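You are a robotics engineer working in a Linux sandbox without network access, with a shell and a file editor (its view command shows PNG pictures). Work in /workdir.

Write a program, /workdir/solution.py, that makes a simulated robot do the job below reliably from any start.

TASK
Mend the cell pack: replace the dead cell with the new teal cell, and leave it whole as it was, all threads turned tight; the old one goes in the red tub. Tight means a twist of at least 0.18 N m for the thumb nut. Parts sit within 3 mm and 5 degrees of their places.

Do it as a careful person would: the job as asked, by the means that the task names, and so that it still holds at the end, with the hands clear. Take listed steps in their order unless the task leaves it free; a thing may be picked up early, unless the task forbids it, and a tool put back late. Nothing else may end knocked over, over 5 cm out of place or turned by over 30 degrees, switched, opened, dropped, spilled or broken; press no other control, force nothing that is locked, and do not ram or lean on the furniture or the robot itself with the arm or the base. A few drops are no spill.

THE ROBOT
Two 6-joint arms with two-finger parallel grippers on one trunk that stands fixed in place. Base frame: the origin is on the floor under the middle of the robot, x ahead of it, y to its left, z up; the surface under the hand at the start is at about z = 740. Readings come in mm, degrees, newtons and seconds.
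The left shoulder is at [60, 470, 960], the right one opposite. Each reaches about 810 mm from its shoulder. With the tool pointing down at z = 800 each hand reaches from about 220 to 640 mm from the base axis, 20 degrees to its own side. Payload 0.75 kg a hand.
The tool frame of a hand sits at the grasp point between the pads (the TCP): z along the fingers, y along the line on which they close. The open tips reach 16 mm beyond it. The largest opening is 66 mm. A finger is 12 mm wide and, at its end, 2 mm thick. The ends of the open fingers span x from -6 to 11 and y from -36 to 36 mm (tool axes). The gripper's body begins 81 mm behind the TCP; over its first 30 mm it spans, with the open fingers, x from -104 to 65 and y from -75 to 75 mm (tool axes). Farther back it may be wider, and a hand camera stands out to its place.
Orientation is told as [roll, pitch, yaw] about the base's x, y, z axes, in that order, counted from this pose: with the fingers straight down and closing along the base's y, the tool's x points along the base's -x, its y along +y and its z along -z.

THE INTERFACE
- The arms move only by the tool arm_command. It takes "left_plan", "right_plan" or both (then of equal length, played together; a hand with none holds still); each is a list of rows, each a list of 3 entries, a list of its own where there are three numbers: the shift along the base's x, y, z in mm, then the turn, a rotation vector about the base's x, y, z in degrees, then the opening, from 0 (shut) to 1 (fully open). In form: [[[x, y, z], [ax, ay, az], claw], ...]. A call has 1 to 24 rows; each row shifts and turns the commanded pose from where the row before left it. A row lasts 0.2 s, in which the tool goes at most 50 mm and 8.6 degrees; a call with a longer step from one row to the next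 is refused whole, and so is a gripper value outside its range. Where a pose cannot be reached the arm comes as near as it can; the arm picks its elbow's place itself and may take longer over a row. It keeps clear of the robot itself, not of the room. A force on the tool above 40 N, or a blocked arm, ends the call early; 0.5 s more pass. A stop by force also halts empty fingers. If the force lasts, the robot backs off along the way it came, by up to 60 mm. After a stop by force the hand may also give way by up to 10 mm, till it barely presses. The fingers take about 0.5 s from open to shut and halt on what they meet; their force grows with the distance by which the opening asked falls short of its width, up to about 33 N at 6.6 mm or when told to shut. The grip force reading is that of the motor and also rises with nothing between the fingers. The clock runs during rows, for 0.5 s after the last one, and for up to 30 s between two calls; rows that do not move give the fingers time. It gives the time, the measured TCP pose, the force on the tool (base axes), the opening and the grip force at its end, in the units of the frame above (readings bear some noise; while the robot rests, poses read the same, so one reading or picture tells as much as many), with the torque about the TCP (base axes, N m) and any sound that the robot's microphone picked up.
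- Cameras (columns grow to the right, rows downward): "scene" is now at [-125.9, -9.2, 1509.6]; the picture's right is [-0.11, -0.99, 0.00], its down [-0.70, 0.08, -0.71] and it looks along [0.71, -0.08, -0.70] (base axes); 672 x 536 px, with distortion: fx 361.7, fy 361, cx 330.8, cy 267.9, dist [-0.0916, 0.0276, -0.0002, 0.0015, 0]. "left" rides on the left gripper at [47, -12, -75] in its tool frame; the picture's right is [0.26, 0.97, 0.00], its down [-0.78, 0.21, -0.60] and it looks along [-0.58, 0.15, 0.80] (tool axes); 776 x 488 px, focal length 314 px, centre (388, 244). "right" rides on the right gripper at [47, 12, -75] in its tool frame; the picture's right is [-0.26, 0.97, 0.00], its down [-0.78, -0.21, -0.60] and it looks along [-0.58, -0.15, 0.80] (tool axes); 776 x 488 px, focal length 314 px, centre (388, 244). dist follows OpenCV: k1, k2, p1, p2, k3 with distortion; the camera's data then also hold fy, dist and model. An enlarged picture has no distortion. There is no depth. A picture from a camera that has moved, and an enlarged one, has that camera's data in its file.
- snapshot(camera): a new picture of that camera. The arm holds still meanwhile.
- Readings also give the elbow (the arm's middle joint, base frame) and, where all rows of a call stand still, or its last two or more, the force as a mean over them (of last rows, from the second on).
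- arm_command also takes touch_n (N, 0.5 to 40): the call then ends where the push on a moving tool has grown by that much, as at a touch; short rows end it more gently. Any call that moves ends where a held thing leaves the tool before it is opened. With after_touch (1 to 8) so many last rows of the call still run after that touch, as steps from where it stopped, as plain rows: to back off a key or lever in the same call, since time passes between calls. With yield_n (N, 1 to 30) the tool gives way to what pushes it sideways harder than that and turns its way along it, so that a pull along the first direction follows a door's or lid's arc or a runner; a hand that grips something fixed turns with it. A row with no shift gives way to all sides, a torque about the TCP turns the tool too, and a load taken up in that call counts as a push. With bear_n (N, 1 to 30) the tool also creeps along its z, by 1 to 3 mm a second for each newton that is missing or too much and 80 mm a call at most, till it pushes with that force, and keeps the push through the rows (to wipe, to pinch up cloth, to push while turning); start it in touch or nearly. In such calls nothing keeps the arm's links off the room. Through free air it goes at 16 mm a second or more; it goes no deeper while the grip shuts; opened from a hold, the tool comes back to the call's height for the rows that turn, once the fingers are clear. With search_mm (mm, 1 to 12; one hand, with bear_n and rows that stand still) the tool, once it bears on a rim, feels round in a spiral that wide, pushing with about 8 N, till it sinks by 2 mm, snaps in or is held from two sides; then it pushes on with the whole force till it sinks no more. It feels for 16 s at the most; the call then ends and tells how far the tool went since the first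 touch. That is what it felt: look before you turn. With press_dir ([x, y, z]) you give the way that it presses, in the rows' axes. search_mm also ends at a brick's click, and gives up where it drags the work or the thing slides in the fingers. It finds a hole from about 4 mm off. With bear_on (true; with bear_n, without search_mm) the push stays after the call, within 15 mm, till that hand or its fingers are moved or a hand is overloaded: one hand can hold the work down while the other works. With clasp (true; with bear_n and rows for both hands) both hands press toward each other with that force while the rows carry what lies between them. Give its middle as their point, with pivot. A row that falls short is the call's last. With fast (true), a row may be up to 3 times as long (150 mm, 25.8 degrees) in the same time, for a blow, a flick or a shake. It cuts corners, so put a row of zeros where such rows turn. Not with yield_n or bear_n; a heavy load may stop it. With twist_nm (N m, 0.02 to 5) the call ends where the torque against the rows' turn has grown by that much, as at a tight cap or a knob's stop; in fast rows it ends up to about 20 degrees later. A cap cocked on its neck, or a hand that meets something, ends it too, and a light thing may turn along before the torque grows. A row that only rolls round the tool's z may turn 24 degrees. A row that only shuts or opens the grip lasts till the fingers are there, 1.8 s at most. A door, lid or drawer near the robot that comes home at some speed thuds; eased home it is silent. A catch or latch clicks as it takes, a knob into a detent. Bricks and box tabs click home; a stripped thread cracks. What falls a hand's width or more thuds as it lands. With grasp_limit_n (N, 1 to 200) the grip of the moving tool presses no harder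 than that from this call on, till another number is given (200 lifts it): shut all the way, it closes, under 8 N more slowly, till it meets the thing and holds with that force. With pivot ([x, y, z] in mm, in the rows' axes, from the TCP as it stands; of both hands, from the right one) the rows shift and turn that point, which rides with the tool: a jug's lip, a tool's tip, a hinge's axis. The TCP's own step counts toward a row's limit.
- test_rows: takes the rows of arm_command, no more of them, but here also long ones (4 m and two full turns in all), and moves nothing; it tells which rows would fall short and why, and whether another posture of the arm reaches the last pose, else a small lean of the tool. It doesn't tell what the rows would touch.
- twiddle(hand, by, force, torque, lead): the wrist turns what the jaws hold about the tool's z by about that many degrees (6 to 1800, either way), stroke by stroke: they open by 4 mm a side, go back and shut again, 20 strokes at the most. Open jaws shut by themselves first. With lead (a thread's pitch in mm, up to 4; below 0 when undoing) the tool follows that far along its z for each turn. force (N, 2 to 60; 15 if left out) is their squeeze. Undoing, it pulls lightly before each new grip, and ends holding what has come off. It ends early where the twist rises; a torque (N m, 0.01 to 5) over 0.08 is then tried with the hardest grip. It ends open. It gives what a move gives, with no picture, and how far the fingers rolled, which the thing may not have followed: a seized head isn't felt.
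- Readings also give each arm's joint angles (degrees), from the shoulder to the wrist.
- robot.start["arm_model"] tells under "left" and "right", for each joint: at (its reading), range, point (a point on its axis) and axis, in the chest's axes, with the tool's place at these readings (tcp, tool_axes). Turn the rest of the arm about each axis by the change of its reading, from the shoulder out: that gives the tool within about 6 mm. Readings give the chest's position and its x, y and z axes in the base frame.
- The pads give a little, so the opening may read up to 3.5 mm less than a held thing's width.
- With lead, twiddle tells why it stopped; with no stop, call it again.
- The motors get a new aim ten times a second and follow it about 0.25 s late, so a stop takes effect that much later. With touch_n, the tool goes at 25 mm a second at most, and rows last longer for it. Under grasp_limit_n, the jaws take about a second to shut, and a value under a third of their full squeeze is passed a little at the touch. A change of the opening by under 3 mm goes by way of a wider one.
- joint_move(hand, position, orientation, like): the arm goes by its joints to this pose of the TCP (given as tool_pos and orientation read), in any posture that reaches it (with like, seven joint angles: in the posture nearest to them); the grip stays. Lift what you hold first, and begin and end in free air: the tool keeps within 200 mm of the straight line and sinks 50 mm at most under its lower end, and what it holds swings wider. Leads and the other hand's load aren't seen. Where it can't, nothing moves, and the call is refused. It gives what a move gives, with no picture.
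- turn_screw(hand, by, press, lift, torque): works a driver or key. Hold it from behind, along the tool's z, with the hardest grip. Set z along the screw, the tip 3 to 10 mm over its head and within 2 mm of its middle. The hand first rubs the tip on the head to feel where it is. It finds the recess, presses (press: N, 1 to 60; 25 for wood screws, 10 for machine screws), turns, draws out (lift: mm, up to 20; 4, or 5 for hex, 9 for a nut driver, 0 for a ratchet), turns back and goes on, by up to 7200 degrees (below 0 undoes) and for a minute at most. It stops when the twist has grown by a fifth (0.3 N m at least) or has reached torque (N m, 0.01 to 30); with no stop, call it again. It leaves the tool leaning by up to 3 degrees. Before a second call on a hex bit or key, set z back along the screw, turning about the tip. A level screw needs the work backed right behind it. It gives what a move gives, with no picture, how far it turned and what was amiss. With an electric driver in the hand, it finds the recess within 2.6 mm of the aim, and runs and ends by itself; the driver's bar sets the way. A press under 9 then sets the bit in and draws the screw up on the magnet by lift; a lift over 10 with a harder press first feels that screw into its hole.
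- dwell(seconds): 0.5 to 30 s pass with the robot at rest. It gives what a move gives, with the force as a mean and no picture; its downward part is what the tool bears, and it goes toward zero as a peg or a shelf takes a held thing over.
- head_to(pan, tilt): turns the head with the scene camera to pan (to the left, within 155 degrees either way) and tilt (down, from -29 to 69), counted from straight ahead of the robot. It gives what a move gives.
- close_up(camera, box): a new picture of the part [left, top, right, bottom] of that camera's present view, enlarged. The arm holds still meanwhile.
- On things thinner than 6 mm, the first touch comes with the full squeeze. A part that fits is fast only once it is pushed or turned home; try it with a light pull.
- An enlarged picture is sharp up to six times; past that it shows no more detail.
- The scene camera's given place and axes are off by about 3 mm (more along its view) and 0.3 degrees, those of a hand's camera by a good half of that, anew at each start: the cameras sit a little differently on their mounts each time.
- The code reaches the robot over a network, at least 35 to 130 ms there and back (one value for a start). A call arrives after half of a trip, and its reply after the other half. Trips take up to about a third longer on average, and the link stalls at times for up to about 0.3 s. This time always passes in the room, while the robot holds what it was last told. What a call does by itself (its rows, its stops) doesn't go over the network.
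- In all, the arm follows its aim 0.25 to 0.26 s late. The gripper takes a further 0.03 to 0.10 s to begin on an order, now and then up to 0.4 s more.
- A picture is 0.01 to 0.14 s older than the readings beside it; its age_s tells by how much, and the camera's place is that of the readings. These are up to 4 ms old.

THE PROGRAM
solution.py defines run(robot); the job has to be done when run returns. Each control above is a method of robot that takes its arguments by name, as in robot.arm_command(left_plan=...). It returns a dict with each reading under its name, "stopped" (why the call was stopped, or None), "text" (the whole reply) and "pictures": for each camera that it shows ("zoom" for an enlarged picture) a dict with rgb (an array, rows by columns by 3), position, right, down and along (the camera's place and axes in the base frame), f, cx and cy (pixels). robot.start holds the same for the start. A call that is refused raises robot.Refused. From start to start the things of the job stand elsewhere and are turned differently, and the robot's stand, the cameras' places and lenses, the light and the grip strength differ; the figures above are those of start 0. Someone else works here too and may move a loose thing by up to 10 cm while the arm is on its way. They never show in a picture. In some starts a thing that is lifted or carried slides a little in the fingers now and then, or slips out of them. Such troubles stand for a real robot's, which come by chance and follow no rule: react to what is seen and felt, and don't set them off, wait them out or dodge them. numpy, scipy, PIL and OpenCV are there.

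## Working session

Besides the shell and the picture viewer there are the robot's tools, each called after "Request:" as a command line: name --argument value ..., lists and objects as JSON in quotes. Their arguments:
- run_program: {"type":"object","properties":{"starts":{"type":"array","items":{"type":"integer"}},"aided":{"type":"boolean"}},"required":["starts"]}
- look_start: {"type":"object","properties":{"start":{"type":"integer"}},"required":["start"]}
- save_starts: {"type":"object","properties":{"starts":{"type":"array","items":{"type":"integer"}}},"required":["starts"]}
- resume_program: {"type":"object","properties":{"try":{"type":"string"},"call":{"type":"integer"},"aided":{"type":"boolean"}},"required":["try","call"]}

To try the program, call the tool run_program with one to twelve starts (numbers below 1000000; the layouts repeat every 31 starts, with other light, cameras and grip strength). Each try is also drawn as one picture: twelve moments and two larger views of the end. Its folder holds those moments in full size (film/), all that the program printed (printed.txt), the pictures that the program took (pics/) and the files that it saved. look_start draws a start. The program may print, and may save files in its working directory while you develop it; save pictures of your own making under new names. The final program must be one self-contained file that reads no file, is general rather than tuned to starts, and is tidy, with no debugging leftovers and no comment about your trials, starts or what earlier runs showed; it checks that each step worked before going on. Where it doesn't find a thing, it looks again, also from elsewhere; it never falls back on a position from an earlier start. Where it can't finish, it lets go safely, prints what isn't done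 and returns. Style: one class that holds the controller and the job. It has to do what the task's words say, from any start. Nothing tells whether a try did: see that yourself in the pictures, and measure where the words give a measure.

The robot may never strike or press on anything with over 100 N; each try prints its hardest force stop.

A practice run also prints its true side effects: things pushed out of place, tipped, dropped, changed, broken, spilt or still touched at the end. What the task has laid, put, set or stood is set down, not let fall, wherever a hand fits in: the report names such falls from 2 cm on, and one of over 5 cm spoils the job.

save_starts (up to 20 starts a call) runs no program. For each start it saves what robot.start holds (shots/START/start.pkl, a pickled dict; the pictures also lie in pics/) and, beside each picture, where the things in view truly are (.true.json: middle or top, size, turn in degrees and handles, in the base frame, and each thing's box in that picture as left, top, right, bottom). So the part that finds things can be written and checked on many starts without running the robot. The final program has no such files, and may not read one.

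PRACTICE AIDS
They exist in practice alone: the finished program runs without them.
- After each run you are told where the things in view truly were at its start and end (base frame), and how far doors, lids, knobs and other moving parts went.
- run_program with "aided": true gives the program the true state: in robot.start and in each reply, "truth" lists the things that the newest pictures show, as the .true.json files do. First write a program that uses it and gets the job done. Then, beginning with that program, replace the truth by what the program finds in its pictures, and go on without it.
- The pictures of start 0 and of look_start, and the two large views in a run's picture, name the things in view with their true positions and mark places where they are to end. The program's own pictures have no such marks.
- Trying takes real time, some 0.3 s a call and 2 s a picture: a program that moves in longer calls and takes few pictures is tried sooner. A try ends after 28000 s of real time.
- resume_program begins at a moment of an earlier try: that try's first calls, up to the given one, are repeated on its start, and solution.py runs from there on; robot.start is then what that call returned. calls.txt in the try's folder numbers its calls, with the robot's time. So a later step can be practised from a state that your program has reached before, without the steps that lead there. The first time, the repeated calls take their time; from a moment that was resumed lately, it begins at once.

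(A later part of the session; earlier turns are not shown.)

```bash
cd /workdir && ls && cat build.sh && wc -l src/*.py exp.py && cat src/a_geom.py src/b_models.py
```

```text
005_start12.pk
006_start5.pk
__pycache__
ba.py
build.sh
exp.py
fit6.pkl
kin0.py
lib0.py
lib1.py
mask5.npy
mont.py
pics
plot.py
runs
shots
solution.py
src
start0
summ.py
summ2.py
t1.py
t2.py
t3.py
t4.py
t5.py
t6.py
t7.py
vis0.py
#!/bin/bash
cd /workdir; cat src/[a-w]_*.py src/x_dev.py exp.py > solution.py; python3 -m py_compile solution.py
   78 src/a_geom.py
   61 src/b_models.py
  214 src/c_vision.py
  203 src/d_state.py
  113 src/e_move.py
   73 src/x_dev.py
   25 exp.py
  767 total
"""Mend the cell pack: swap its dead cell for the new one and screw it shut again.

The arms' readings are degrees off, so all fine work goes by sight: the outlines of simple
solid models are fitted to the pictures, and one Kalman filter holds the errors of both arms
and all cameras together with the poses of the parts.
Lengths are in mm and angles in degrees; a pose is a 4 x 4 matrix.
"""
from types import SimpleNamespace

import cv2
import numpy as np
from numpy.linalg import inv, norm
from scipy.spatial.transform import Rotation

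TABLE = 740.0
HANDS = ("left", "right")
JOINTS = [0, 1, 3, 4, 5, 6]                              # the readings that belong to real joints
SLACK = np.array([0.12, 1.22, 0.3, 0.08, 0.15, 0.1])     # by so much a joint trails its command
DRIFT = np.array([0.3, 0.3, 0.3, 0.1, 0.1, 0.1])         # what the calibration leaves unexplained
FIT_FLOOR = [0.1, 0.1, 0.1, 0.05, 0.05, 0.05]            # no fit is trusted further than this
SPAN = 66.0                                              # the jaws' largest opening
TIP = 16.0                                               # the fingertips, beyond the TCP
PAD = 2.6                                                # the fingers' middle, along the tool's x


# ---------------------------------------------------------------- poses

def pose(shift=(0, 0, 0), turn=(0, 0, 0)):
    """The pose with this shift and this rotation vector."""
    result = np.eye(4)
    result[:3, :3] = cv2.Rodrigues(np.radians(np.asarray(turn, float)))[0]
    result[:3, 3] = shift
    return result


def nudge(six):
    return pose(six[:3], six[3:])


def yawed(angle, shift=(0, 0, 0)):
    return pose(shift, (0, 0, angle))


def gap(to, start):
    """The shift and the rotation vector that lead from one pose to another, in outer axes."""
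    turn = Rotation.from_matrix(to[:3, :3] @ start[:3, :3].T).as_rotvec(degrees=True)
    return np.concatenate([to[:3, 3] - start[:3, 3], turn])


def own_gap(to, start):
    """The same in the axes of the starting pose."""
    return gap(inv(start) @ to, np.eye(4))


def apply(frame, points):
    return np.asarray(points, float) @ frame[:3, :3].T + frame[:3, 3]


def raised(frame, height):
    return pose((0, 0, height)) @ frame


def heading(vector):
    return np.degrees(np.arctan2(vector[1], vector[0]))


def tilt(frame):
    return np.degrees(np.arccos(np.clip(frame[2, 2], -1, 1)))


def wrap(angle):
    return (angle + 180) % 360 - 180


def tool_at(point, yaw, lean=0):
    """The tool pointing down at a point, its fingers leaning toward the heading `yaw`."""
    return yawed(yaw, point) @ pose(turn=(0, 180 - lean, 0))


# ---------------------------------------------------------------- the parts' shapes
# A solid is a row: round or not, lowest corner, highest corner, colour. A part's origin is the
# middle of its underside; the pack's x runs along the cells and its label lies toward -y.

COLOUR = dict(table=(165, 155, 135), plate=(88, 90, 102), tray=(58, 58, 64), label=(185, 160, 40),
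              black=(42, 42, 44), steel=(135, 135, 135), teal=(30, 125, 120), brown=(85, 50, 30),
              white=(175, 170, 162), brass=(140, 105, 35), blue=(25, 35, 75), orange=(190, 95, 35),
              slot=(115, 60, 30), nut=(50, 50, 54), hole=(15, 15, 15), red=(140, 50, 48),
              vague=(0, 0, 0))
POSTS = (-96.0, 96.0)
SOCKETS = (-65.0, -39.0, -13.0, 13.0, 39.0, 65.0)
STUD_TOP = 108.0


def block(colour, half_x, half_y, low, high, x=0.0, y=0.0):
    return (0, x - half_x, y - half_y, low, x + half_x, y + half_y, high) + COLOUR[colour]


def drum(colour, radius, low, high, x=0.0):
    return (1, x - radius, -radius, low, x + radius, radius, high) + COLOUR[colour]


def base_shape():
    solids = [block("vague", 117, 41, 0, 5), block("plate", 115.8, 40, 5, 8.4),
              block("plate", 115.1, 39.3, 5, 9.1), block("tray", 84.8, 15.5, 9.1, 13.1),
              block("label", 42, 7.65, 9.1, 9.2, y=-28.85)]
    for x in POSTS:
        solids += [drum("vague", 7, 9.1, 52, x), drum("white", 7.95, 52, 78, x),
                   drum("steel", 3, 78, STUD_TOP, x)]
    for x in SOCKETS:
        solids += [drum("black", 12.3, 13.1, 25.1, x), drum("white", 13.3, 52, 62, x)]
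    return np.array(solids)


def cell_shape(colour):
    return np.array([drum(colour, 8.95, 0, 65)])


def board_shape():
    return np.array([drum("brass", 7.95, 0, 10, x) for x in POSTS] + [block("blue", 88, 13, 2, 4)])


def cover_shape():
    return np.array([drum("orange", 10.8, 0, 9, x) for x in POSTS]
                    + [block("orange", 87.3, 17, 0.9, 7.75), block("orange", 86.5, 16.2, 0.1, 8.55)]
                    + [block("slot", 1.5, 10, 8.55, 8.6, 9 * i) for i in range(-7, 8)])


def nut_shape():
    return np.array([drum("nut", 6, 0, 4), drum("nut", 12.7, 4, 14.4), drum("hole", 3.15, 14.4, 14.45)])


# A finger, with y counted from its gripping edge: its straight outlines, and two hulls round it.
FINGER_LINES = np.array([[(7.97, 2.95, 14), (13.25, 14.4, -12)], [(-2.81, 0.1, 14), (-18.69, 4.57, -30)],
                         [(6.5, -0.04, 16), (-1, -0.08, 16)]])
FINGER_HULLS = [np.array([(7.6, 0, 16), (7.6, 2.1, 16), (-2.1, 0, 16), (19, 5.5, -38.5), (18.6, 26, -38.5),
                          (-33, 8.5, -70), (-33, 24, -70), (20, 7, -70), (20, 24, -70)]),
                np.array([(x, y, z) for y in (6, 24.5)
                          for x, z in ((19, -38.5), (26.5, -45), (29, -51), (27, -57), (21, -62))])]
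```

```bash
cd /workdir && cat src/c_vision.py src/d_state.py
```

```text
# ---------------------------------------------------------------- outlines in pictures

def pixels(view, points):
    """Where points, given in the camera's frame, lie in its picture."""
    return view.centre + view.f * points[..., :2] / np.maximum(points[..., 2:], 1)


def sight_lines(view, spots):
    return np.c_[(spots - view.centre) / view.f, np.ones(len(spots))]


def sample(image, spots):
    grid = spots.reshape(len(spots), -1, 2).astype(np.float32)
    values = cv2.remap(image, grid, None, cv2.INTER_LINEAR, borderMode=cv2.BORDER_REPLICATE)
    return values.reshape(spots.shape[:-1] + image.shape[2:])


def in_sight(view, points):
    """Which points lie within the picture and not behind the fingers."""
    spots = pixels(view, points)
    seen = (points[:, 2] > 20) & (spots > 3).all(1) & (spots < np.array(view.hidden.shape[::-1]) - 4).all(1)
    seen[seen] = view.hidden[spots[seen, 1].astype(int), spots[seen, 0].astype(int)] == 0
    return seen


def cast(bodies, rays):
    """How far along each ray from the camera the first of the bodies lies, and its colour."""
    depth = np.full(len(rays), np.inf)
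    colour = np.tile(np.array(COLOUR["table"], float), (len(rays), 1))
    for frame, solids in bodies:
        eye, ways = inv(frame)[:3, 3], rays @ frame[:3, :3]
        ways = np.where(np.abs(ways) < 1e-9, 1e-9, ways)
        low, high = solids[:, 1:4] - eye, solids[:, 4:7] - eye
        a, b = low.min(0) / ways, high.max(0) / ways
        close = np.flatnonzero(np.minimum(a, b).max(1) <= np.maximum(a, b).min(1))
        ways, near, far = ways[close], -np.inf, np.inf
        for axis in range(3):
            a, b = low[:, axis] / ways[:, axis, None], high[:, axis] / ways[:, axis, None]
            near, far = np.maximum(near, np.minimum(a, b)), np.minimum(far, np.maximum(a, b))
        middle, radius = (low + high)[:, :2] / 2, (high - low)[:, 0] / 2
        flat = (ways[:, :2] ** 2).sum(1, keepdims=True)
        along = ways[:, :2] @ middle.T / flat
        square = along ** 2 - ((middle ** 2).sum(1) - radius ** 2) / flat
        half, is_round = np.sqrt(np.maximum(square, 0)), solids[:, 0] > 0
        near = np.where(is_round, np.where(square > 0, np.maximum(near, along - half), np.inf), near)
        far = np.where(is_round, np.minimum(far, along + half), far)
        hits = np.where((near <= far) & (near > 0), near, np.inf)
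        first = hits.min(1) < depth[close]
        depth[close[first]] = hits.min(1)[first]
        colour[close[first]] = solids[hits.argmin(1)[first], 7:]
    return depth, colour


def solid_edges(solid, eye, step):
    """Points along a solid's edges and contours, as fractions of its size, with their directions."""
    size = solid[4:7] - solid[1:4]
    levels = (0, 1) if size[2] > 0.3 else (1,)

    def spaced(length):
        count = int(length / step + 0.5)
        return (np.arange(count) + 0.5) / max(count, 1)

    def line(axis, corner):
        direction = np.eye(3)[axis]
        along = spaced(size[axis])[:, None]
        return np.array(corner) + along * direction, 0 * along + direction

    if not solid[0]:
        return ([line(0, (0, side, z)) for side in (0, 1) for z in levels]
                + [line(1, (side, 0, z)) for side in (0, 1) for z in levels]
                + [line(2, (x, y, 0)) for x in (0, 1) for y in (0, 1)])
    angle = spaced(max(np.pi * size[0], 8 * step)) * 2 * np.pi
    cos, sin = np.cos(angle), np.sin(angle)
    edges = [(np.stack([0.5 + cos / 2, 0.5 + sin / 2, 0 * cos + z], 1), np.stack([-sin, cos, 0 * cos], 1))
             for z in levels]
    toward = eye[:2] - (solid[1:3] + solid[4:6]) / 2
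    if norm(toward) > size[0] / 2:
        for side in (-1, 1):
            angle = np.arctan2(toward[1], toward[0]) + side * np.arccos(size[0] / 2 / norm(toward))
            edges.append(line(2, (0.5 + np.cos(angle) / 2, 0.5 + np.sin(angle) / 2, 0)))
    return edges


def across(view, frame, points, directions):
    """Unit normals, in the picture, of edges through these points."""
    run = pixels(view, apply(frame, points + 0.1 * directions)) - pixels(view, apply(frame, points))
    return run[:, ::-1] * (-1, 1) / (norm(run, axis=1, keepdims=True) + 1e-12)


def colour_key(before, after):
    """Weights under which the step from one colour to the other reads 1; hue counts most."""
    change = np.log(after + 40.0) - np.log(before + 40.0)
    key = change - 0.75 * change.mean(1, keepdims=True)
    return key / np.maximum((key * change).sum(1, keepdims=True), 0.01)


def outline(view, frame, own, others, spacing):
    """The colour edges that should show of a part that lies at `frame` before the camera.

    `own` lists its bodies, as (pose in the part, solids); `others` those that may hide or back it.
    """
    points, directions = [], []
    for place, solids in own:
        eye = inv(frame @ place)[:3, 3]
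        for solid in solids:
            low, high = solid[1:4], solid[4:7]
            step = spacing * max(norm((low + high) / 2 - eye), 40) / view.f
            shares, runs = map(np.concatenate, zip(*solid_edges(solid, eye, step)))
            points.append(apply(place, low + shares * (high - low)))
            directions.append(runs @ place[:3, :3].T)
    points, directions = np.concatenate(points), np.concatenate(directions)
    bodies = [(frame @ place, solids) for place, solids in own] + others
    ahead = apply(frame, points)
    seen = in_sight(view, ahead)
    seen[seen] = (1 - cast(bodies, ahead[seen])[0]) * norm(ahead[seen], axis=1) < 0.4
    points, spots = points[seen], pixels(view, ahead[seen])
    normals = across(view, frame, points, directions[seen])
    a, b, c, d = (cast(bodies, sight_lines(view, spots + side * normals))[1] for side in (-2.5, -0.5, 0.5, 2.5))
    plain = (a == b).all(1) & (c == d).all(1) & (b != c).any(1) & b.any(1) & c.any(1)
    return SimpleNamespace(points=points[plain], normals=normals[plain], keys=colour_key(b[plain], c[plain]))


def find_edges(view, frame, marks, reach):
    """For each mark of an outline, the matching edge within so many pixels, and whether there is one."""
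    spots, normals = pixels(view, apply(frame, marks.points)), marks.normals
    steps = np.arange(-reach - 1.5, reach + 1.6, 0.5)
    probe = spots[:, None] + steps[:, None] * normals[:, None]
    beside = (normals[:, ::-1] * (-1, 1))[:, None]
    colours = sum(sample(view.smooth, probe + side * beside) for side in (-1.5, 0, 1.5)) / 3
    profile = (np.log(colours + 40) * marks.keys[:, None]).sum(2)
    slope, steps = profile[:, 4:] - profile[:, :-4], steps[2:-2]
    inner = slope[:, 1:-1]
    peaks = (inner >= slope[:, :-2]) & (inner > slope[:, 2:]) & (inner > 0.12)
    merit = peaks * np.minimum(inner, 0.5) * np.exp(-(steps[1:-1] / reach) ** 2)
    rows, best = np.arange(len(spots)), merit.argmax(1) + 1
    # The logarithm shifts an edge toward its dark side, so the plain colours place it.
    profile = (colours * (marks.keys / (colours[rows, best + 2] + 40))[:, None]).sum(2)
    slope = profile[:, 4:] - profile[:, :-4]
    for _ in range(2):
        here = slope[rows, best]
        best = np.clip(best + (slope[rows, best + 1] > here) - (slope[rows, best - 1] > here), 1, len(steps) - 2)
    a, b, c = slope[rows, best - 1], slope[rows, best], slope[rows, best + 1]
    offset = steps[best] + 0.5 * np.clip(0.5 * (a - c) / np.minimum(a - 2 * b + c, -1e-6), -0.5, 0.5)
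    return spots + offset[:, None] * normals, merit.max(1) > 0


def pixel_rates(view, frame, points, normals):
    """How fast each point crosses its edge in the picture as the part shifts and turns."""
    ahead = apply(frame, points)
    depth = ahead[:, 2:]
    rate = view.f * np.c_[normals / depth, -(normals * ahead[:, :2]).sum(1, keepdims=True) / depth ** 2]
    rate = rate @ frame[:3, :3]
    return np.c_[rate, np.radians(np.cross(points, rate))]


def rough_fit(view, frame, marks, doubt, blur, random):
    """Search at random, from blurred to sharp, for the pose whose outline fits best."""
    root = np.linalg.cholesky(doubt)
    tries, scale, count = np.zeros((1, 6)), 1.0, 2500
    logs = np.log(view.smooth + 40)
    while True:
        image = cv2.GaussianBlur(logs, (0, 0), blur)
        tries = np.r_[tries, random.choice(tries, count) + scale * random.normal(size=(count, 6)) @ root.T]
        turns = Rotation.from_rotvec(tries[:, 3:], degrees=True).as_matrix()
        spots = pixels(view, apply(frame, marks.points @ turns.transpose(0, 2, 1) + tries[:, None, :3]))
        step = sample(image, spots + blur * marks.normals) - sample(image, spots - blur * marks.normals)
        merit = np.clip((step * marks.keys).sum(2), -0.1, 0.4).mean(1)
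        tries = tries[np.argsort(-merit)[:10]]
        if blur < 1.8:
            return frame @ nudge(tries[0])
        blur, scale, count = blur * 0.6, scale * 0.4, 700


def fine_fit(view, frame, trace, expected, doubt):
    """Draw an outline onto the edges near it. `trace` gives the outline for a pose."""
    prior = inv(doubt)
    for reach in (6, 4, 2.5):
        marks = trace(frame, 5)
        if len(marks.points) < 12:
            return None
        edges, found = find_edges(view, frame, marks, reach)
        points, normals, edges = marks.points[found], marks.normals[found], edges[found]
        for _ in range(5):
            miss = ((pixels(view, apply(frame, points)) - edges) * normals).sum(1)
            rates = pixel_rates(view, frame, points, normals)
            weights = 0.25 / (1 + (miss / (reach / 3)) ** 2) ** 2
            knowledge = rates.T @ (rates * weights[:, None])
            pull = rates.T @ (weights * miss) + prior @ own_gap(frame, expected)
            frame = frame @ nudge(-np.linalg.solve(knowledge + prior, pull))
    matched = int((np.abs(miss) < 1.2).sum())
    return SimpleNamespace(frame=frame, knowledge=knowledge, matched=matched, share=matched / len(found))


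def fit(view, expected, doubt, trace):
    """The best fit of an outline near the expected pose, or None if too little of it shows."""
    marks = trace(expected, 8)
    if len(marks.points) < 8:
        return None
    rates = pixel_rates(view, expected, marks.points, marks.normals)
    unsure = np.sqrt(np.mean(((rates @ doubt) * rates).sum(1)))
    random = np.random.default_rng(0)
    some = random.permutation(len(marks.points))[:200]
    marks = SimpleNamespace(points=marks.points[some], normals=marks.normals[some], keys=marks.keys[some])
    best = fine_fit(view, expected, trace, expected, doubt) if unsure < 5 else None
    for _ in range(4 if unsure > 5 else 2):
        if best and best.share > 0.85:
            break
        start = rough_fit(view, expected, marks, doubt, np.clip(unsure / 3, 2, 8), random)
        other = fine_fit(view, start, trace, expected, doubt)
        if other and (not best or other.matched * other.share > best.matched * best.share):
            best = other
    return best


class Mender:
    """The controller and the job."""

    def __init__(self, robot):
        self.robot = robot
        self.reading = robot.start
        self.state, self.doubt, self.slots = np.zeros(0), np.zeros((0, 0)), {}
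        self.things = {}
        self.arms = {}
        self.forget("scene", [4, 4, 6, 0.35, 0.35, 0.35])
        for hand in HANDS:
            self.add_arm(hand)

    # ------------------------------------------------------------ what is known

    def forget(self, key, spread):
        """Make a part of the filter's state unknown to within this spread, adding it if it is new."""
        if key not in self.slots:
            self.slots[key] = np.arange(len(spread)) + len(self.state)
            self.state = np.pad(self.state, (0, len(spread)))
            self.doubt = np.pad(self.doubt, (0, len(spread)))
        slot = self.slots[key]
        self.state[slot] = self.doubt[slot] = self.doubt[:, slot] = 0
        self.loosen(key, spread)

    def loosen(self, key, spread):
        self.doubt[self.slots[key], self.slots[key]] += np.square(spread)

    def add_arm(self, hand):
        start = self.robot.start
        model = start["arm_model"][hand]
        chest = pose(start["chest position"])
        chest[:3, :3] = np.array(start["chest axes"]).T
        tool = pose(model["tcp"])
        tool[:3, :3] = Rotation.from_matrix(np.array(model["tool_axes"]).T).as_matrix()
        axes = np.array(model["axis"])[JOINTS] @ chest[:3, :3].T
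        zero = np.array(model["at"])[JOINTS]
        self.arms[hand] = arm = SimpleNamespace(
            axes=axes / norm(axes, axis=1, keepdims=True), points=apply(chest, np.array(model["point"])[JOINTS]),
            limits=np.array(model["range"])[JOINTS], zero=zero, tool=chest @ tool,
            angles=zero, aim=zero, offset=np.zeros(6), claw=1.0,
            mount=inv(self.read_tool(hand)) @ self.camera_pose(start["pictures"][hand]))
        self.forget((hand, "joints"), [2, 1.5, 2, 4, 3, 3])
        self.forget((hand, "sag"), [0.5, 0.5, 0.3, 0.3])
        self.forget((hand, "stand"), [1, 1, 1.5, 0.2, 0.2, 0.01])
        self.forget((hand, "mount"), [2, 2, 2, 0.2, 0.2, 0.2])
        self.forget((hand, "drift"), DRIFT)
        # The joints' errors turn the hand by degrees, but shift it by millimetres only.
        rates = self.rates(lambda: self.where(hand))[:3]
        shared = self.doubt @ rates.T
        self.doubt -= shared @ inv(rates @ shared + 36 * np.eye(3)) @ shared.T

    def read_tool(self, hand):
        tool = pose(self.reading[hand + "_tool_pos"])
        tool[:3, :3] = Rotation.from_euler("xyz", self.reading[hand + "_orientation"], degrees=True).as_matrix()
        return tool @ pose(turn=(0, 180, 0))

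    @staticmethod
    def camera_pose(picture):
        camera = pose(picture["position"])
        axes = np.array([picture["right"], picture["down"], picture["along"]]).T
        camera[:3, :3] = Rotation.from_matrix(axes).as_matrix()
        return camera

    def chain(self, hand, angles):
        """The tool's pose by the robot's own model, and its rates for each joint."""
        arm = self.arms[hand]
        link, axes, points = np.eye(4), [], []
        for axis, point, angle in zip(arm.axes, arm.points, angles - arm.zero):
            axes.append(link[:3, :3] @ axis)
            points.append(apply(link, point))
            joint = pose(turn=axis * angle)
            joint[:3, 3] = point - joint[:3, :3] @ point
            link = link @ joint
        tool, axes = link @ arm.tool, np.array(axes)
        return tool, np.hstack([np.radians(np.cross(axes, tool[:3, 3] - points)), axes]).T

    def true_tool(self, hand, angles):
        """Where the tool truly is at these readings, and its rates for each joint."""
        errors = {key: self.state[self.slots[hand, key]] for key in ("joints", "sag", "stand", "drift")}
        levers = np.degrees(self.chain(hand, angles)[1][2, 1:5]) / (400, 400, 200, 200)
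        tool, rates = self.chain(hand, angles + errors["joints"] + np.r_[0, errors["sag"] * levers, 0])
        shoulder = self.arms[hand].points[1]
        return pose(shoulder) @ nudge(errors["stand"]) @ pose(-shoulder) @ tool @ nudge(errors["drift"]), rates

    def where(self, name):
        """The pose of a hand or a thing."""
        if name is None:
            return np.eye(4)
        if name in HANDS:
            return self.true_tool(name, self.arms[name].angles)[0]
        thing = self.things[name]
        return self.where(thing.on) @ thing.pose @ nudge(self.state[self.slots[name]])

    def note(self, name, on, place, spread, solids=None):
        """Record that a thing is on the table (None), on the pack or in a hand, at a pose relative to it."""
        solids = self.things[name].solids if solids is None else solids
        self.things[name] = SimpleNamespace(on=on, pose=place, solids=solids)
        self.forget(name, spread)

    def hand_over(self, name, to, spread):
        self.note(name, to, inv(self.where(to)) @ self.where(name), spread)

    def rates(self, measure):
        """How a pose changes, in its own axes, with each number of the state."""
        back, rates = inv(measure()), np.zeros((6, len(self.state)))
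        for i in range(len(self.state)):
            self.state[i] += 1e-3
            change = back @ measure()
            self.state[i] -= 1e-3
            rates[:3, i] = change[:3, 3] * 1e3
            rates[3:, i] = np.degrees([change[2, 1], change[0, 2], change[1, 0]]) * 1e3
        return rates

    # ------------------------------------------------------------ looking

    def look(self, camera, box=None):
        """A picture, made ready for fitting."""
        if box is None:
            picture = self.robot.snapshot(camera=camera)["pictures"][camera]
        else:
            picture = self.robot.close_up(camera=camera, box=[int(side) for side in box])["pictures"]["zoom"]
        return self.make_view(camera, picture)

    def make_view(self, camera, picture):
        rgb = np.asarray(picture["rgb"], np.float32)
        view = SimpleNamespace(camera=camera, given=self.camera_pose(picture), f=picture["f"],
                               centre=np.array([picture["cx"], picture["cy"]]) - 0.5,
                               smooth=cv2.GaussianBlur(rgb, (0, 0), 0.8), hidden=np.zeros(rgb.shape[:2], np.uint8))
        if "dist" in picture:
            lens = np.array([[view.f, 0, view.centre[0]], [0, picture["fy"], view.centre[1]], [0, 0, 1]])
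            ideal = np.array([[view.f, 0, view.centre[0]], [0, view.f, view.centre[1]], [0, 0, 1]])
            view.smooth = cv2.undistort(view.smooth, lens, np.array(picture["dist"], float), None, ideal)
        if camera in HANDS:
            tool = inv(self.eye(view)) @ self.where(camera)
            for hull in FINGER_HULLS:
                for corners in self.on_fingers(camera, hull):
                    spots = pixels(view, apply(tool, corners)).astype(np.int32)
                    cv2.fillConvexPoly(view.hidden, cv2.convexHull(spots), 1)
            view.hidden = cv2.dilate(view.hidden, np.ones((11, 11), np.uint8))
        return view

    def on_fingers(self, hand, points):
        half = self.reading[hand + "_opening"] / 2
        return [(points + (0, half, 0)) * (1, side, 1) for side in (-1, 1)]

    def eye(self, view):
        """The true pose of the camera that has just taken this view."""
        if view.camera == "scene":
            return view.given @ nudge(self.state[self.slots["scene"]])
        hand = view.camera
        return self.where(hand) @ nudge(self.state[self.slots[hand, "mount"]]) @ self.arms[hand].mount

    def learn(self, view, name, trace, least):
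        """Fit an outline and, if at least this share of it matches, take the result into the state."""
        def measure():
            return inv(self.eye(view)) @ self.where(name)

        rates = self.rates(measure)
        shared = self.doubt @ rates.T
        floor = np.diag(np.square(FIT_FLOOR))
        doubt = rates @ shared + floor
        result = fit(view, measure(), doubt, trace)
        if result is None or result.share < least:
            return False
        gain, kept = shared @ inv(doubt), floor @ inv(doubt) @ own_gap(result.frame, measure())
        for _ in range(3):
            self.state += shared @ np.linalg.solve(doubt - 0.99 * floor, own_gap(result.frame, measure()) - kept)
        self.doubt -= gain @ (doubt - inv(inv(doubt) + result.knowledge)) @ gain.T
        self.doubt = (self.doubt + self.doubt.T) / 2
        return True

    def tracer(self, view, name):
        """A function that gives the outline of a thing, with all that is on it, for a pose and spacing."""
        back, eye = inv(self.where(name)), inv(self.eye(view))
        own, others = [], []
        for other, thing in self.things.items():
            if name in (other, thing.on):
                own.append((back @ self.where(other), thing.solids))
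            else:
                others.append((eye @ self.where(other), thing.solids))
        return lambda frame, spacing: outline(view, frame, own, others, spacing)

    def see(self, view, name, least=0.6):
        """Whether the thing shows near where it is expected; what is known of it is brought up to date."""
        return self.learn(view, name, self.tracer(view, name), least)

    def see_fingers(self, view):
        """Learn from the fingers' outlines how the camera sits on the hand."""
        lines = np.concatenate(self.on_fingers(view.camera, FINGER_LINES))
        insides = np.repeat(self.on_fingers(view.camera, np.array([PAD, 3, 0])), 20 * len(FINGER_LINES), 0)
        points = np.concatenate([np.linspace(a, b, 20) for a, b in lines])
        directions = np.repeat(lines[:, 1] - lines[:, 0], 20, 0)
        keys = colour_key(np.array([COLOUR["black"]]), np.array([COLOUR["steel"]])).repeat(len(points), 0)

        def trace(frame, _):
            normals = across(view, frame, points, directions)
            outward = pixels(view, apply(frame, points)) - pixels(view, apply(frame, insides))
            return SimpleNamespace(points=points, normals=normals * np.sign((normals * outward).sum(1))[:, None], keys=keys)

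        return self.learn(view, view.camera, trace, 0.7)
```

```bash
cd /workdir && cat src/e_move.py src/x_dev.py exp.py; cat mont.py
```

```text
    # ------------------------------------------------------------ moving

    def take(self, reading):
        """Take in the readings that a call gave back."""
        self.reading = reading
        for hand, arm in self.arms.items():
            angles = np.array(reading[hand + "_joint angles"])[JOINTS]
            tool, rates = self.chain(hand, angles)
            # The tool's pose is read more finely than the joints are.
            angles = angles + np.linalg.solve(rates.T @ rates + np.eye(6), rates.T @ gap(self.read_tool(hand), tool))
            keep = np.exp(-norm(angles - arm.angles) / 40)
            slot = self.slots[hand, "drift"]
            self.state[slot] *= keep
            self.doubt[slot] *= keep
            self.doubt[:, slot] *= keep
            self.loosen((hand, "drift"), DRIFT * np.sqrt(1 - keep ** 2))
            arm.angles = angles
        return reading

    def solve(self, hand, goal, angles=None):
        """The joint readings that put the tool truly at the goal, or None if it is out of reach."""
        arm = self.arms[hand]
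        angles = arm.angles if angles is None else angles
        for _ in range(30):
            tool, rates = self.true_tool(hand, angles)
            miss = gap(goal, tool)
            if norm(miss) < 0.02:
                within = (angles > arm.limits[:, 0] + 3).all() and (angles < arm.limits[:, 1] - 3).all()
                return angles if within else None
            step = np.linalg.solve(rates.T @ rates + 1e-3 * np.eye(6), rates.T @ miss)
            angles = angles + step * min(1, 25 / np.abs(step).max())
        return None

    def command(self, hand, aims, **options):
        """Send the motors' aims, one row each; a step too long for a row is divided."""
        arm = self.arms[hand]
        rows, ends, before = [], [], arm.aim
        for aim in aims:
            step = gap(self.chain(hand, aim)[0], self.chain(hand, before)[0])
            parts = int(max(norm(step[:3]) / 45, norm(step[3:]) / 8)) + 1
            for end in np.linspace(before, aim, parts + 1)[1:]:
                step = gap(self.chain(hand, end)[0], self.chain(hand, before)[0])
                rows.append([step[:3].tolist(), step[3:].tolist(), float(arm.claw)])
                ends.append(end)
                before = end
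        for first in range(0, len(rows), 24):
            self.take(self.robot.arm_command(**{hand + "_plan": rows[first:first + 24]}, **options))
            arm.aim = ends[first:first + 24][-1]
            if self.reading["stopped"]:
                arm.aim = arm.angles + arm.offset
                return False
        return True

    def follow(self, hand, path, free=True, rest=1, **options):
        """Lead the joints along a path, each aim ahead by what friction holds that joint back."""
        arm = self.arms[hand]
        start = before = arm.angles
        lead = np.clip(arm.aim - arm.offset - start, -SLACK, SLACK)
        aims = []
        for angles in path:
            lead = np.where(np.abs(angles - before) > 0.02, SLACK * np.sign(angles - before), lead)
            aims.append(angles + arm.offset + lead)
            before = angles
        done = self.command(hand, aims + aims[-1:] * rest, **options)
        if done and free:
            lag = arm.aim - arm.offset - arm.angles
            slid = np.abs(arm.angles - start) > 0.3
            arm.offset = arm.offset + 0.5 * (lag - np.where(slid, lead, np.clip(lag, -SLACK, SLACK)))
        return done

    def line(self, hand, goal, step):
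        """The joints' path for a straight move of the tool, in steps of so many mm."""
        start = self.where(hand)
        way = gap(goal, start)
        path, angles = [], None
        for share in np.linspace(0, 1, int(max(norm(way[:3]) / step, norm(way[3:]) / min(step, 7))) + 2)[1:]:
            between = pose(turn=share * way[3:]) @ start
            between[:3, 3] = start[:3, 3] + share * way[:3]
            angles = self.solve(hand, between, angles)
            if angles is None:
                raise RuntimeError("the %s hand cannot reach its goal" % hand)
            path.append(angles)
        return path

    def move(self, hand, goal, step=25, **options):
        return self.follow(hand, self.line(hand, goal, step), **options)

    def settle(self, hand, goal, within=0.6, tries=12):
        """Edge the tool toward the goal till it is there; a degree counts as 1.5 mm."""
        arm = self.arms[hand]
        weights = np.array([1, 1, 0.5, 1.0, 1.0, 1.5])
        for _ in range(tries):
            tool, rates = self.true_tool(hand, arm.angles)
            miss = gap(goal, tool) * weights
            if norm(miss) < within:
                return True
            rates = rates * weights[:, None]
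            step = np.linalg.solve(rates.T @ rates + 0.05 * np.eye(6), rates.T @ miss)
            if abs(step[1]) < 0.25:     # the shoulder sticks most: leave small errors to the others
                step = np.linalg.solve(rates.T @ rates + np.diag([0.05, 1e6, 0.05, 0.05, 0.05, 0.05]), rates.T @ miss)
            lag = arm.aim - arm.offset - arm.angles
            way = np.sign(step) * (np.abs(step) > 0.02)
            lead = way * np.maximum(way * lag, 0.8 * SLACK)
            self.command(hand, [arm.angles + arm.offset + lead + 0.8 * step] * 2)
        return False

    def grip(self, hand, opening, **options):
        """Set the jaws to this opening; gives the opening that they come to."""
        arm = self.arms[hand]
        arm.claw = min(opening / SPAN, 1)
        self.command(hand, [arm.aim] * 2, **options)
        return self.reading[hand + "_opening"]


# ======== development hooks
import pickle as _pk, time as _time, os as _os, glob as _glob, traceback as _tb
from PIL import Image as _Im
np.set_printoptions(precision=2, suppress=True, linewidth=200)
class _Count:
    def __init__(s, r, n=0): s._r = r; s.n = n; s.start = r.start; s.Refused = r.Refused; s.truth = None; s.log = []
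    def __getattr__(s, k):
        f = getattr(s._r, k)
        def g(**kw):
            s.n += 1
            r = f(**kw)
            if r.get('truth'): s.truth = r['truth']
            extra = [l for l in r['text'].split('\n') if not l.startswith(('t:', 'left_', 'right_', 'chest', 'head pan', 'left joints', 'right joints', 'taken')) and 'times; it has' not in l]
            if extra or r['stopped']: print('  !', s.n, k, r['stopped'], extra)
            return r
        return g
_fit = fit
_cur = {}
def fit(view, expected, doubt, trace):
    t = _time.process_time(); r = _fit(view, expected, doubt, trace); m = _cur['m']
    if r is None: print('  fit', m.robot.n, view.camera, _cur.get('name'), 'None')
    else: print('  fit', m.robot.n, view.camera, _cur.get('name'), r.matched, '%.2f' % r.share, own_gap(r.frame, expected), '%.1fs' % (_time.process_time() - t))
    T = r.frame if r else expected; mk = trace(T, 4)
    im = np.clip(view.smooth, 0, 255).astype(np.uint8).copy(); sc = 1
    if len(mk.points):
        p = pixels(view, apply(T, mk.points)); e, ok = find_edges(view, T, mk, 2.5); d = norm(e - p, axis=1)
        for a, o, dd in zip(p, ok, d): cv2.circle(im, tuple(np.round(a * 16).astype(int)), 12, (0, 255, 0) if o and dd < 1.2 else (255, 0, 255), -1, cv2.LINE_AA, 4)
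    _os.makedirs('fits', exist_ok=True); _Im.fromarray(im).save('fits/%04d_%s.jpg' % (m.robot.n, str(_cur.get('name')).replace(' ', '_')), quality=88)
    return r
class Dev(Mender):
    def learn(self, view, name, trace, least):
        _cur['name'] = name; _cur['m'] = self
        return Mender.learn(self, view, name, trace, least)
    def dump(self):
        d = {k: v for k, v in self.__dict__.items() if k != 'robot'}
        d['reading'] = {k: v for k, v in d['reading'].items() if k != 'pictures'}
        return d
    def make_view(self, camera, picture):
        _os.makedirs('views', exist_ok=True)
        p = dict(picture); p['rgb'] = cv2.imencode('.png', np.asarray(p['rgb']))[1]
        _pk.dump((camera, p, self.dump(), self.robot.truth), open('views/%04d.pkl' % self.robot.n, 'wb'))
        return Mender.make_view(self, camera, picture)
    def mark(self, tag):
        print('MARK', tag, self.robot.n, 't', self.reading['t']); _pk.dump(self.dump(), open('state_%d.pkl' % self.robot.n, 'wb'))
    def command(self, hand, aims, **o):
        r = Mender.command(self, hand, aims, **o); a = self.arms[hand]
        self.robot.log.append((self.robot.n, hand, _cur.get('mode'), len(aims), a.aim.copy(), a.angles.copy(), a.offset.copy()))
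        return r
    def settle(self, hand, goal, *a, **k):
        n = self.robot.n; e = gap(goal, self.where(hand)); _cur['mode'] = 'settle'
        r = Mender.settle(self, hand, goal, *a, **k); _cur['mode'] = None
        print('  settle', n, self.robot.n - n, r, e, gap(goal, self.where(hand))); return r
    def show(self, h, tag=''):
        r = self.reading; T = inv(self.where('pack')) @ self.where(h); a = self.arms[h]
        print(tag, self.robot.n, r['t'], 'in pack', T[:3, 3], 'z', T[:2, 2] * 57.3, 'yaw %.1f' % heading(-T[:3, 0]), 'F', r[h + '_contact_force'], r[h + '_moment'], 'o', r[h + '_opening'], r[h + '_grip_force'], 'lag', a.aim - a.offset - a.angles)
    def truth(self, *names):
        for t in self.robot.truth or []:
            if t['name'] in names: print('   truth', t['name'], t.get('centre'), t['yaw'], t.get('tilt'), t.get('foot_top_z'))
    def zoom(self, P, w=112):
        c = self.scene0
        d = np.array(P) - c['position']; x = d @ c['right'] / (d @ c['along']); y = d @ c['down'] / (d @ c['along'])
        r2 = x * x + y * y; k = 1 + c['dist'][0] * r2 + c['dist'][1] * r2 * r2
        u = c['cx'] + c['f'] * x * k; v = c['cy'] + c['f'] * y * k
        return self.look('scene', [u - w / 2, v - w * .4, u + w / 2, v + w * .4])
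def run(robot):
    if RESUME:
        m = Dev.__new__(Dev); m.__dict__.update(_pk.load(open(_glob.glob('/workdir/runs/%s/state_%d.pkl' % RESUME)[0], 'rb'))); m.robot = _Count(robot, RESUME[1])
    else:
        m = Dev(_Count(robot)); m.scene0 = {k: v for k, v in robot.start['pictures']['scene'].items() if k != 'rgb'}
    try: experiment(m)
    except Exception: _tb.print_exc(file=__import__('sys').stdout)
    m.mark('end'); _pk.dump(m.robot.log, open('moves.pkl', 'wb')); print('cpu', _time.process_time())
RESUME=None
def experiment(m):
    b=[t for t in m.robot.start['truth'] if t['name']=='cell pack base'][0]
    m.note('pack',None,yawed(b['yaw'],b['centre'][:2]+[TABLE]),[3,3,.01,.01,.01,1],base_shape())
    tiny=[.01]*6
    for i,x in enumerate(SOCKETS): m.note('cell %d'%i,'pack',pose((x,0,13)),tiny,cell_shape('brown' if i==3 else 'teal'))
    m.note('board','pack',pose((0,0,78)),tiny,board_shape()); m.note('cover','pack',pose((0,0,88)),tiny,cover_shape())
    for i,x in enumerate(POSTS): m.note('nut %d'%i,'pack',pose((x,0,97)),tiny,nut_shape())
    h='left'
    m.move('right',tool_at((290,-330,1070),0))
    m.move(h,tool_at((300,400,1070),0))
    m.see(m.zoom(apply(m.where('pack'),(0,0,50))),'pack')
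    for p,y in (((0,-35,175),90),((60,0,160),180),((0,-35,160),90),((-60,0,160),0)):
        m.move(h,m.where('pack')@tool_at(p,y)); m.settle(h,m.where('pack')@tool_at(p,y))
        v=m.look(h); m.see_fingers(v); m.see(v,'pack'); m.show(h)
        print({k:m.state[s] for k,s in m.slots.items() if k[0]=='left' or k in('pack','scene')})
    m.mark('calibrated')
    # can the pack be moved?
    g=m.where('pack')@tool_at((0,0,135),0); m.move(h,g); m.settle(h,g); m.see(m.look(h),'pack')
    g=m.where('pack')@tool_at((0,0,100),0); m.move(h,g,8); m.settle(h,g); m.show(h)
    m.grip(h,0); m.show(h,'grip'); m.see(m.look(h),'pack'); m.zoom(apply(m.where('pack'),(0,0,70)))
    m.mark('gripped')
    for i in range(5):
        g=m.where('pack')@tool_at((-10*(i+1),0,100),0); m.command(h,[m.solve(h,g)+m.arms[h].offset]*3); m.show(h,'pull')
    m.zoom(apply(m.where('pack'),(0,0,70))); m.truth('cell pack base')
import sys,pickle,numpy as np,cv2
from PIL import Image
def montage(ims,out,cols=2,scale=1,labels=None):
    ims=[np.array(Image.open(i).convert('RGB')) if isinstance(i,str) else i for i in ims]
    ims=[cv2.resize(i,None,fx=scale,fy=scale,interpolation=cv2.INTER_AREA if scale<1 else cv2.INTER_CUBIC) if scale!=1 else i.copy() for i in ims]
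    h=max(i.shape[0] for i in ims);w=max(i.shape[1] for i in ims)
    W=np.zeros((h*((len(ims)+cols-1)//cols),w*min(cols,len(ims)),3),np.uint8)
    for k,i in enumerate(ims):
        if labels: cv2.putText(i,str(labels[k]),(5,18),0,0.6,(255,255,0),2)
        W[h*(k//cols):h*(k//cols)+i.shape[0],w*(k%cols):w*(k%cols)+i.shape[1]]=i
    Image.fromarray(W).save(out)
if __name__=='__main__':
    import glob,os
    run=glob.glob('runs/%03d_*'%int(sys.argv[1]))[0]; cols=int(sys.argv[2]); sc=float(sys.argv[3])
    fs=[]
    for a in sys.argv[4:]: fs+=sorted(glob.glob(f'{run}/pics/{int(a):03d}_*.png') if a.isdigit() else glob.glob(f'{run}/pics/{a}.png'))
    montage(fs,'/tmp/a.png',cols,sc,[os.path.basename(f) for f in fs])
```

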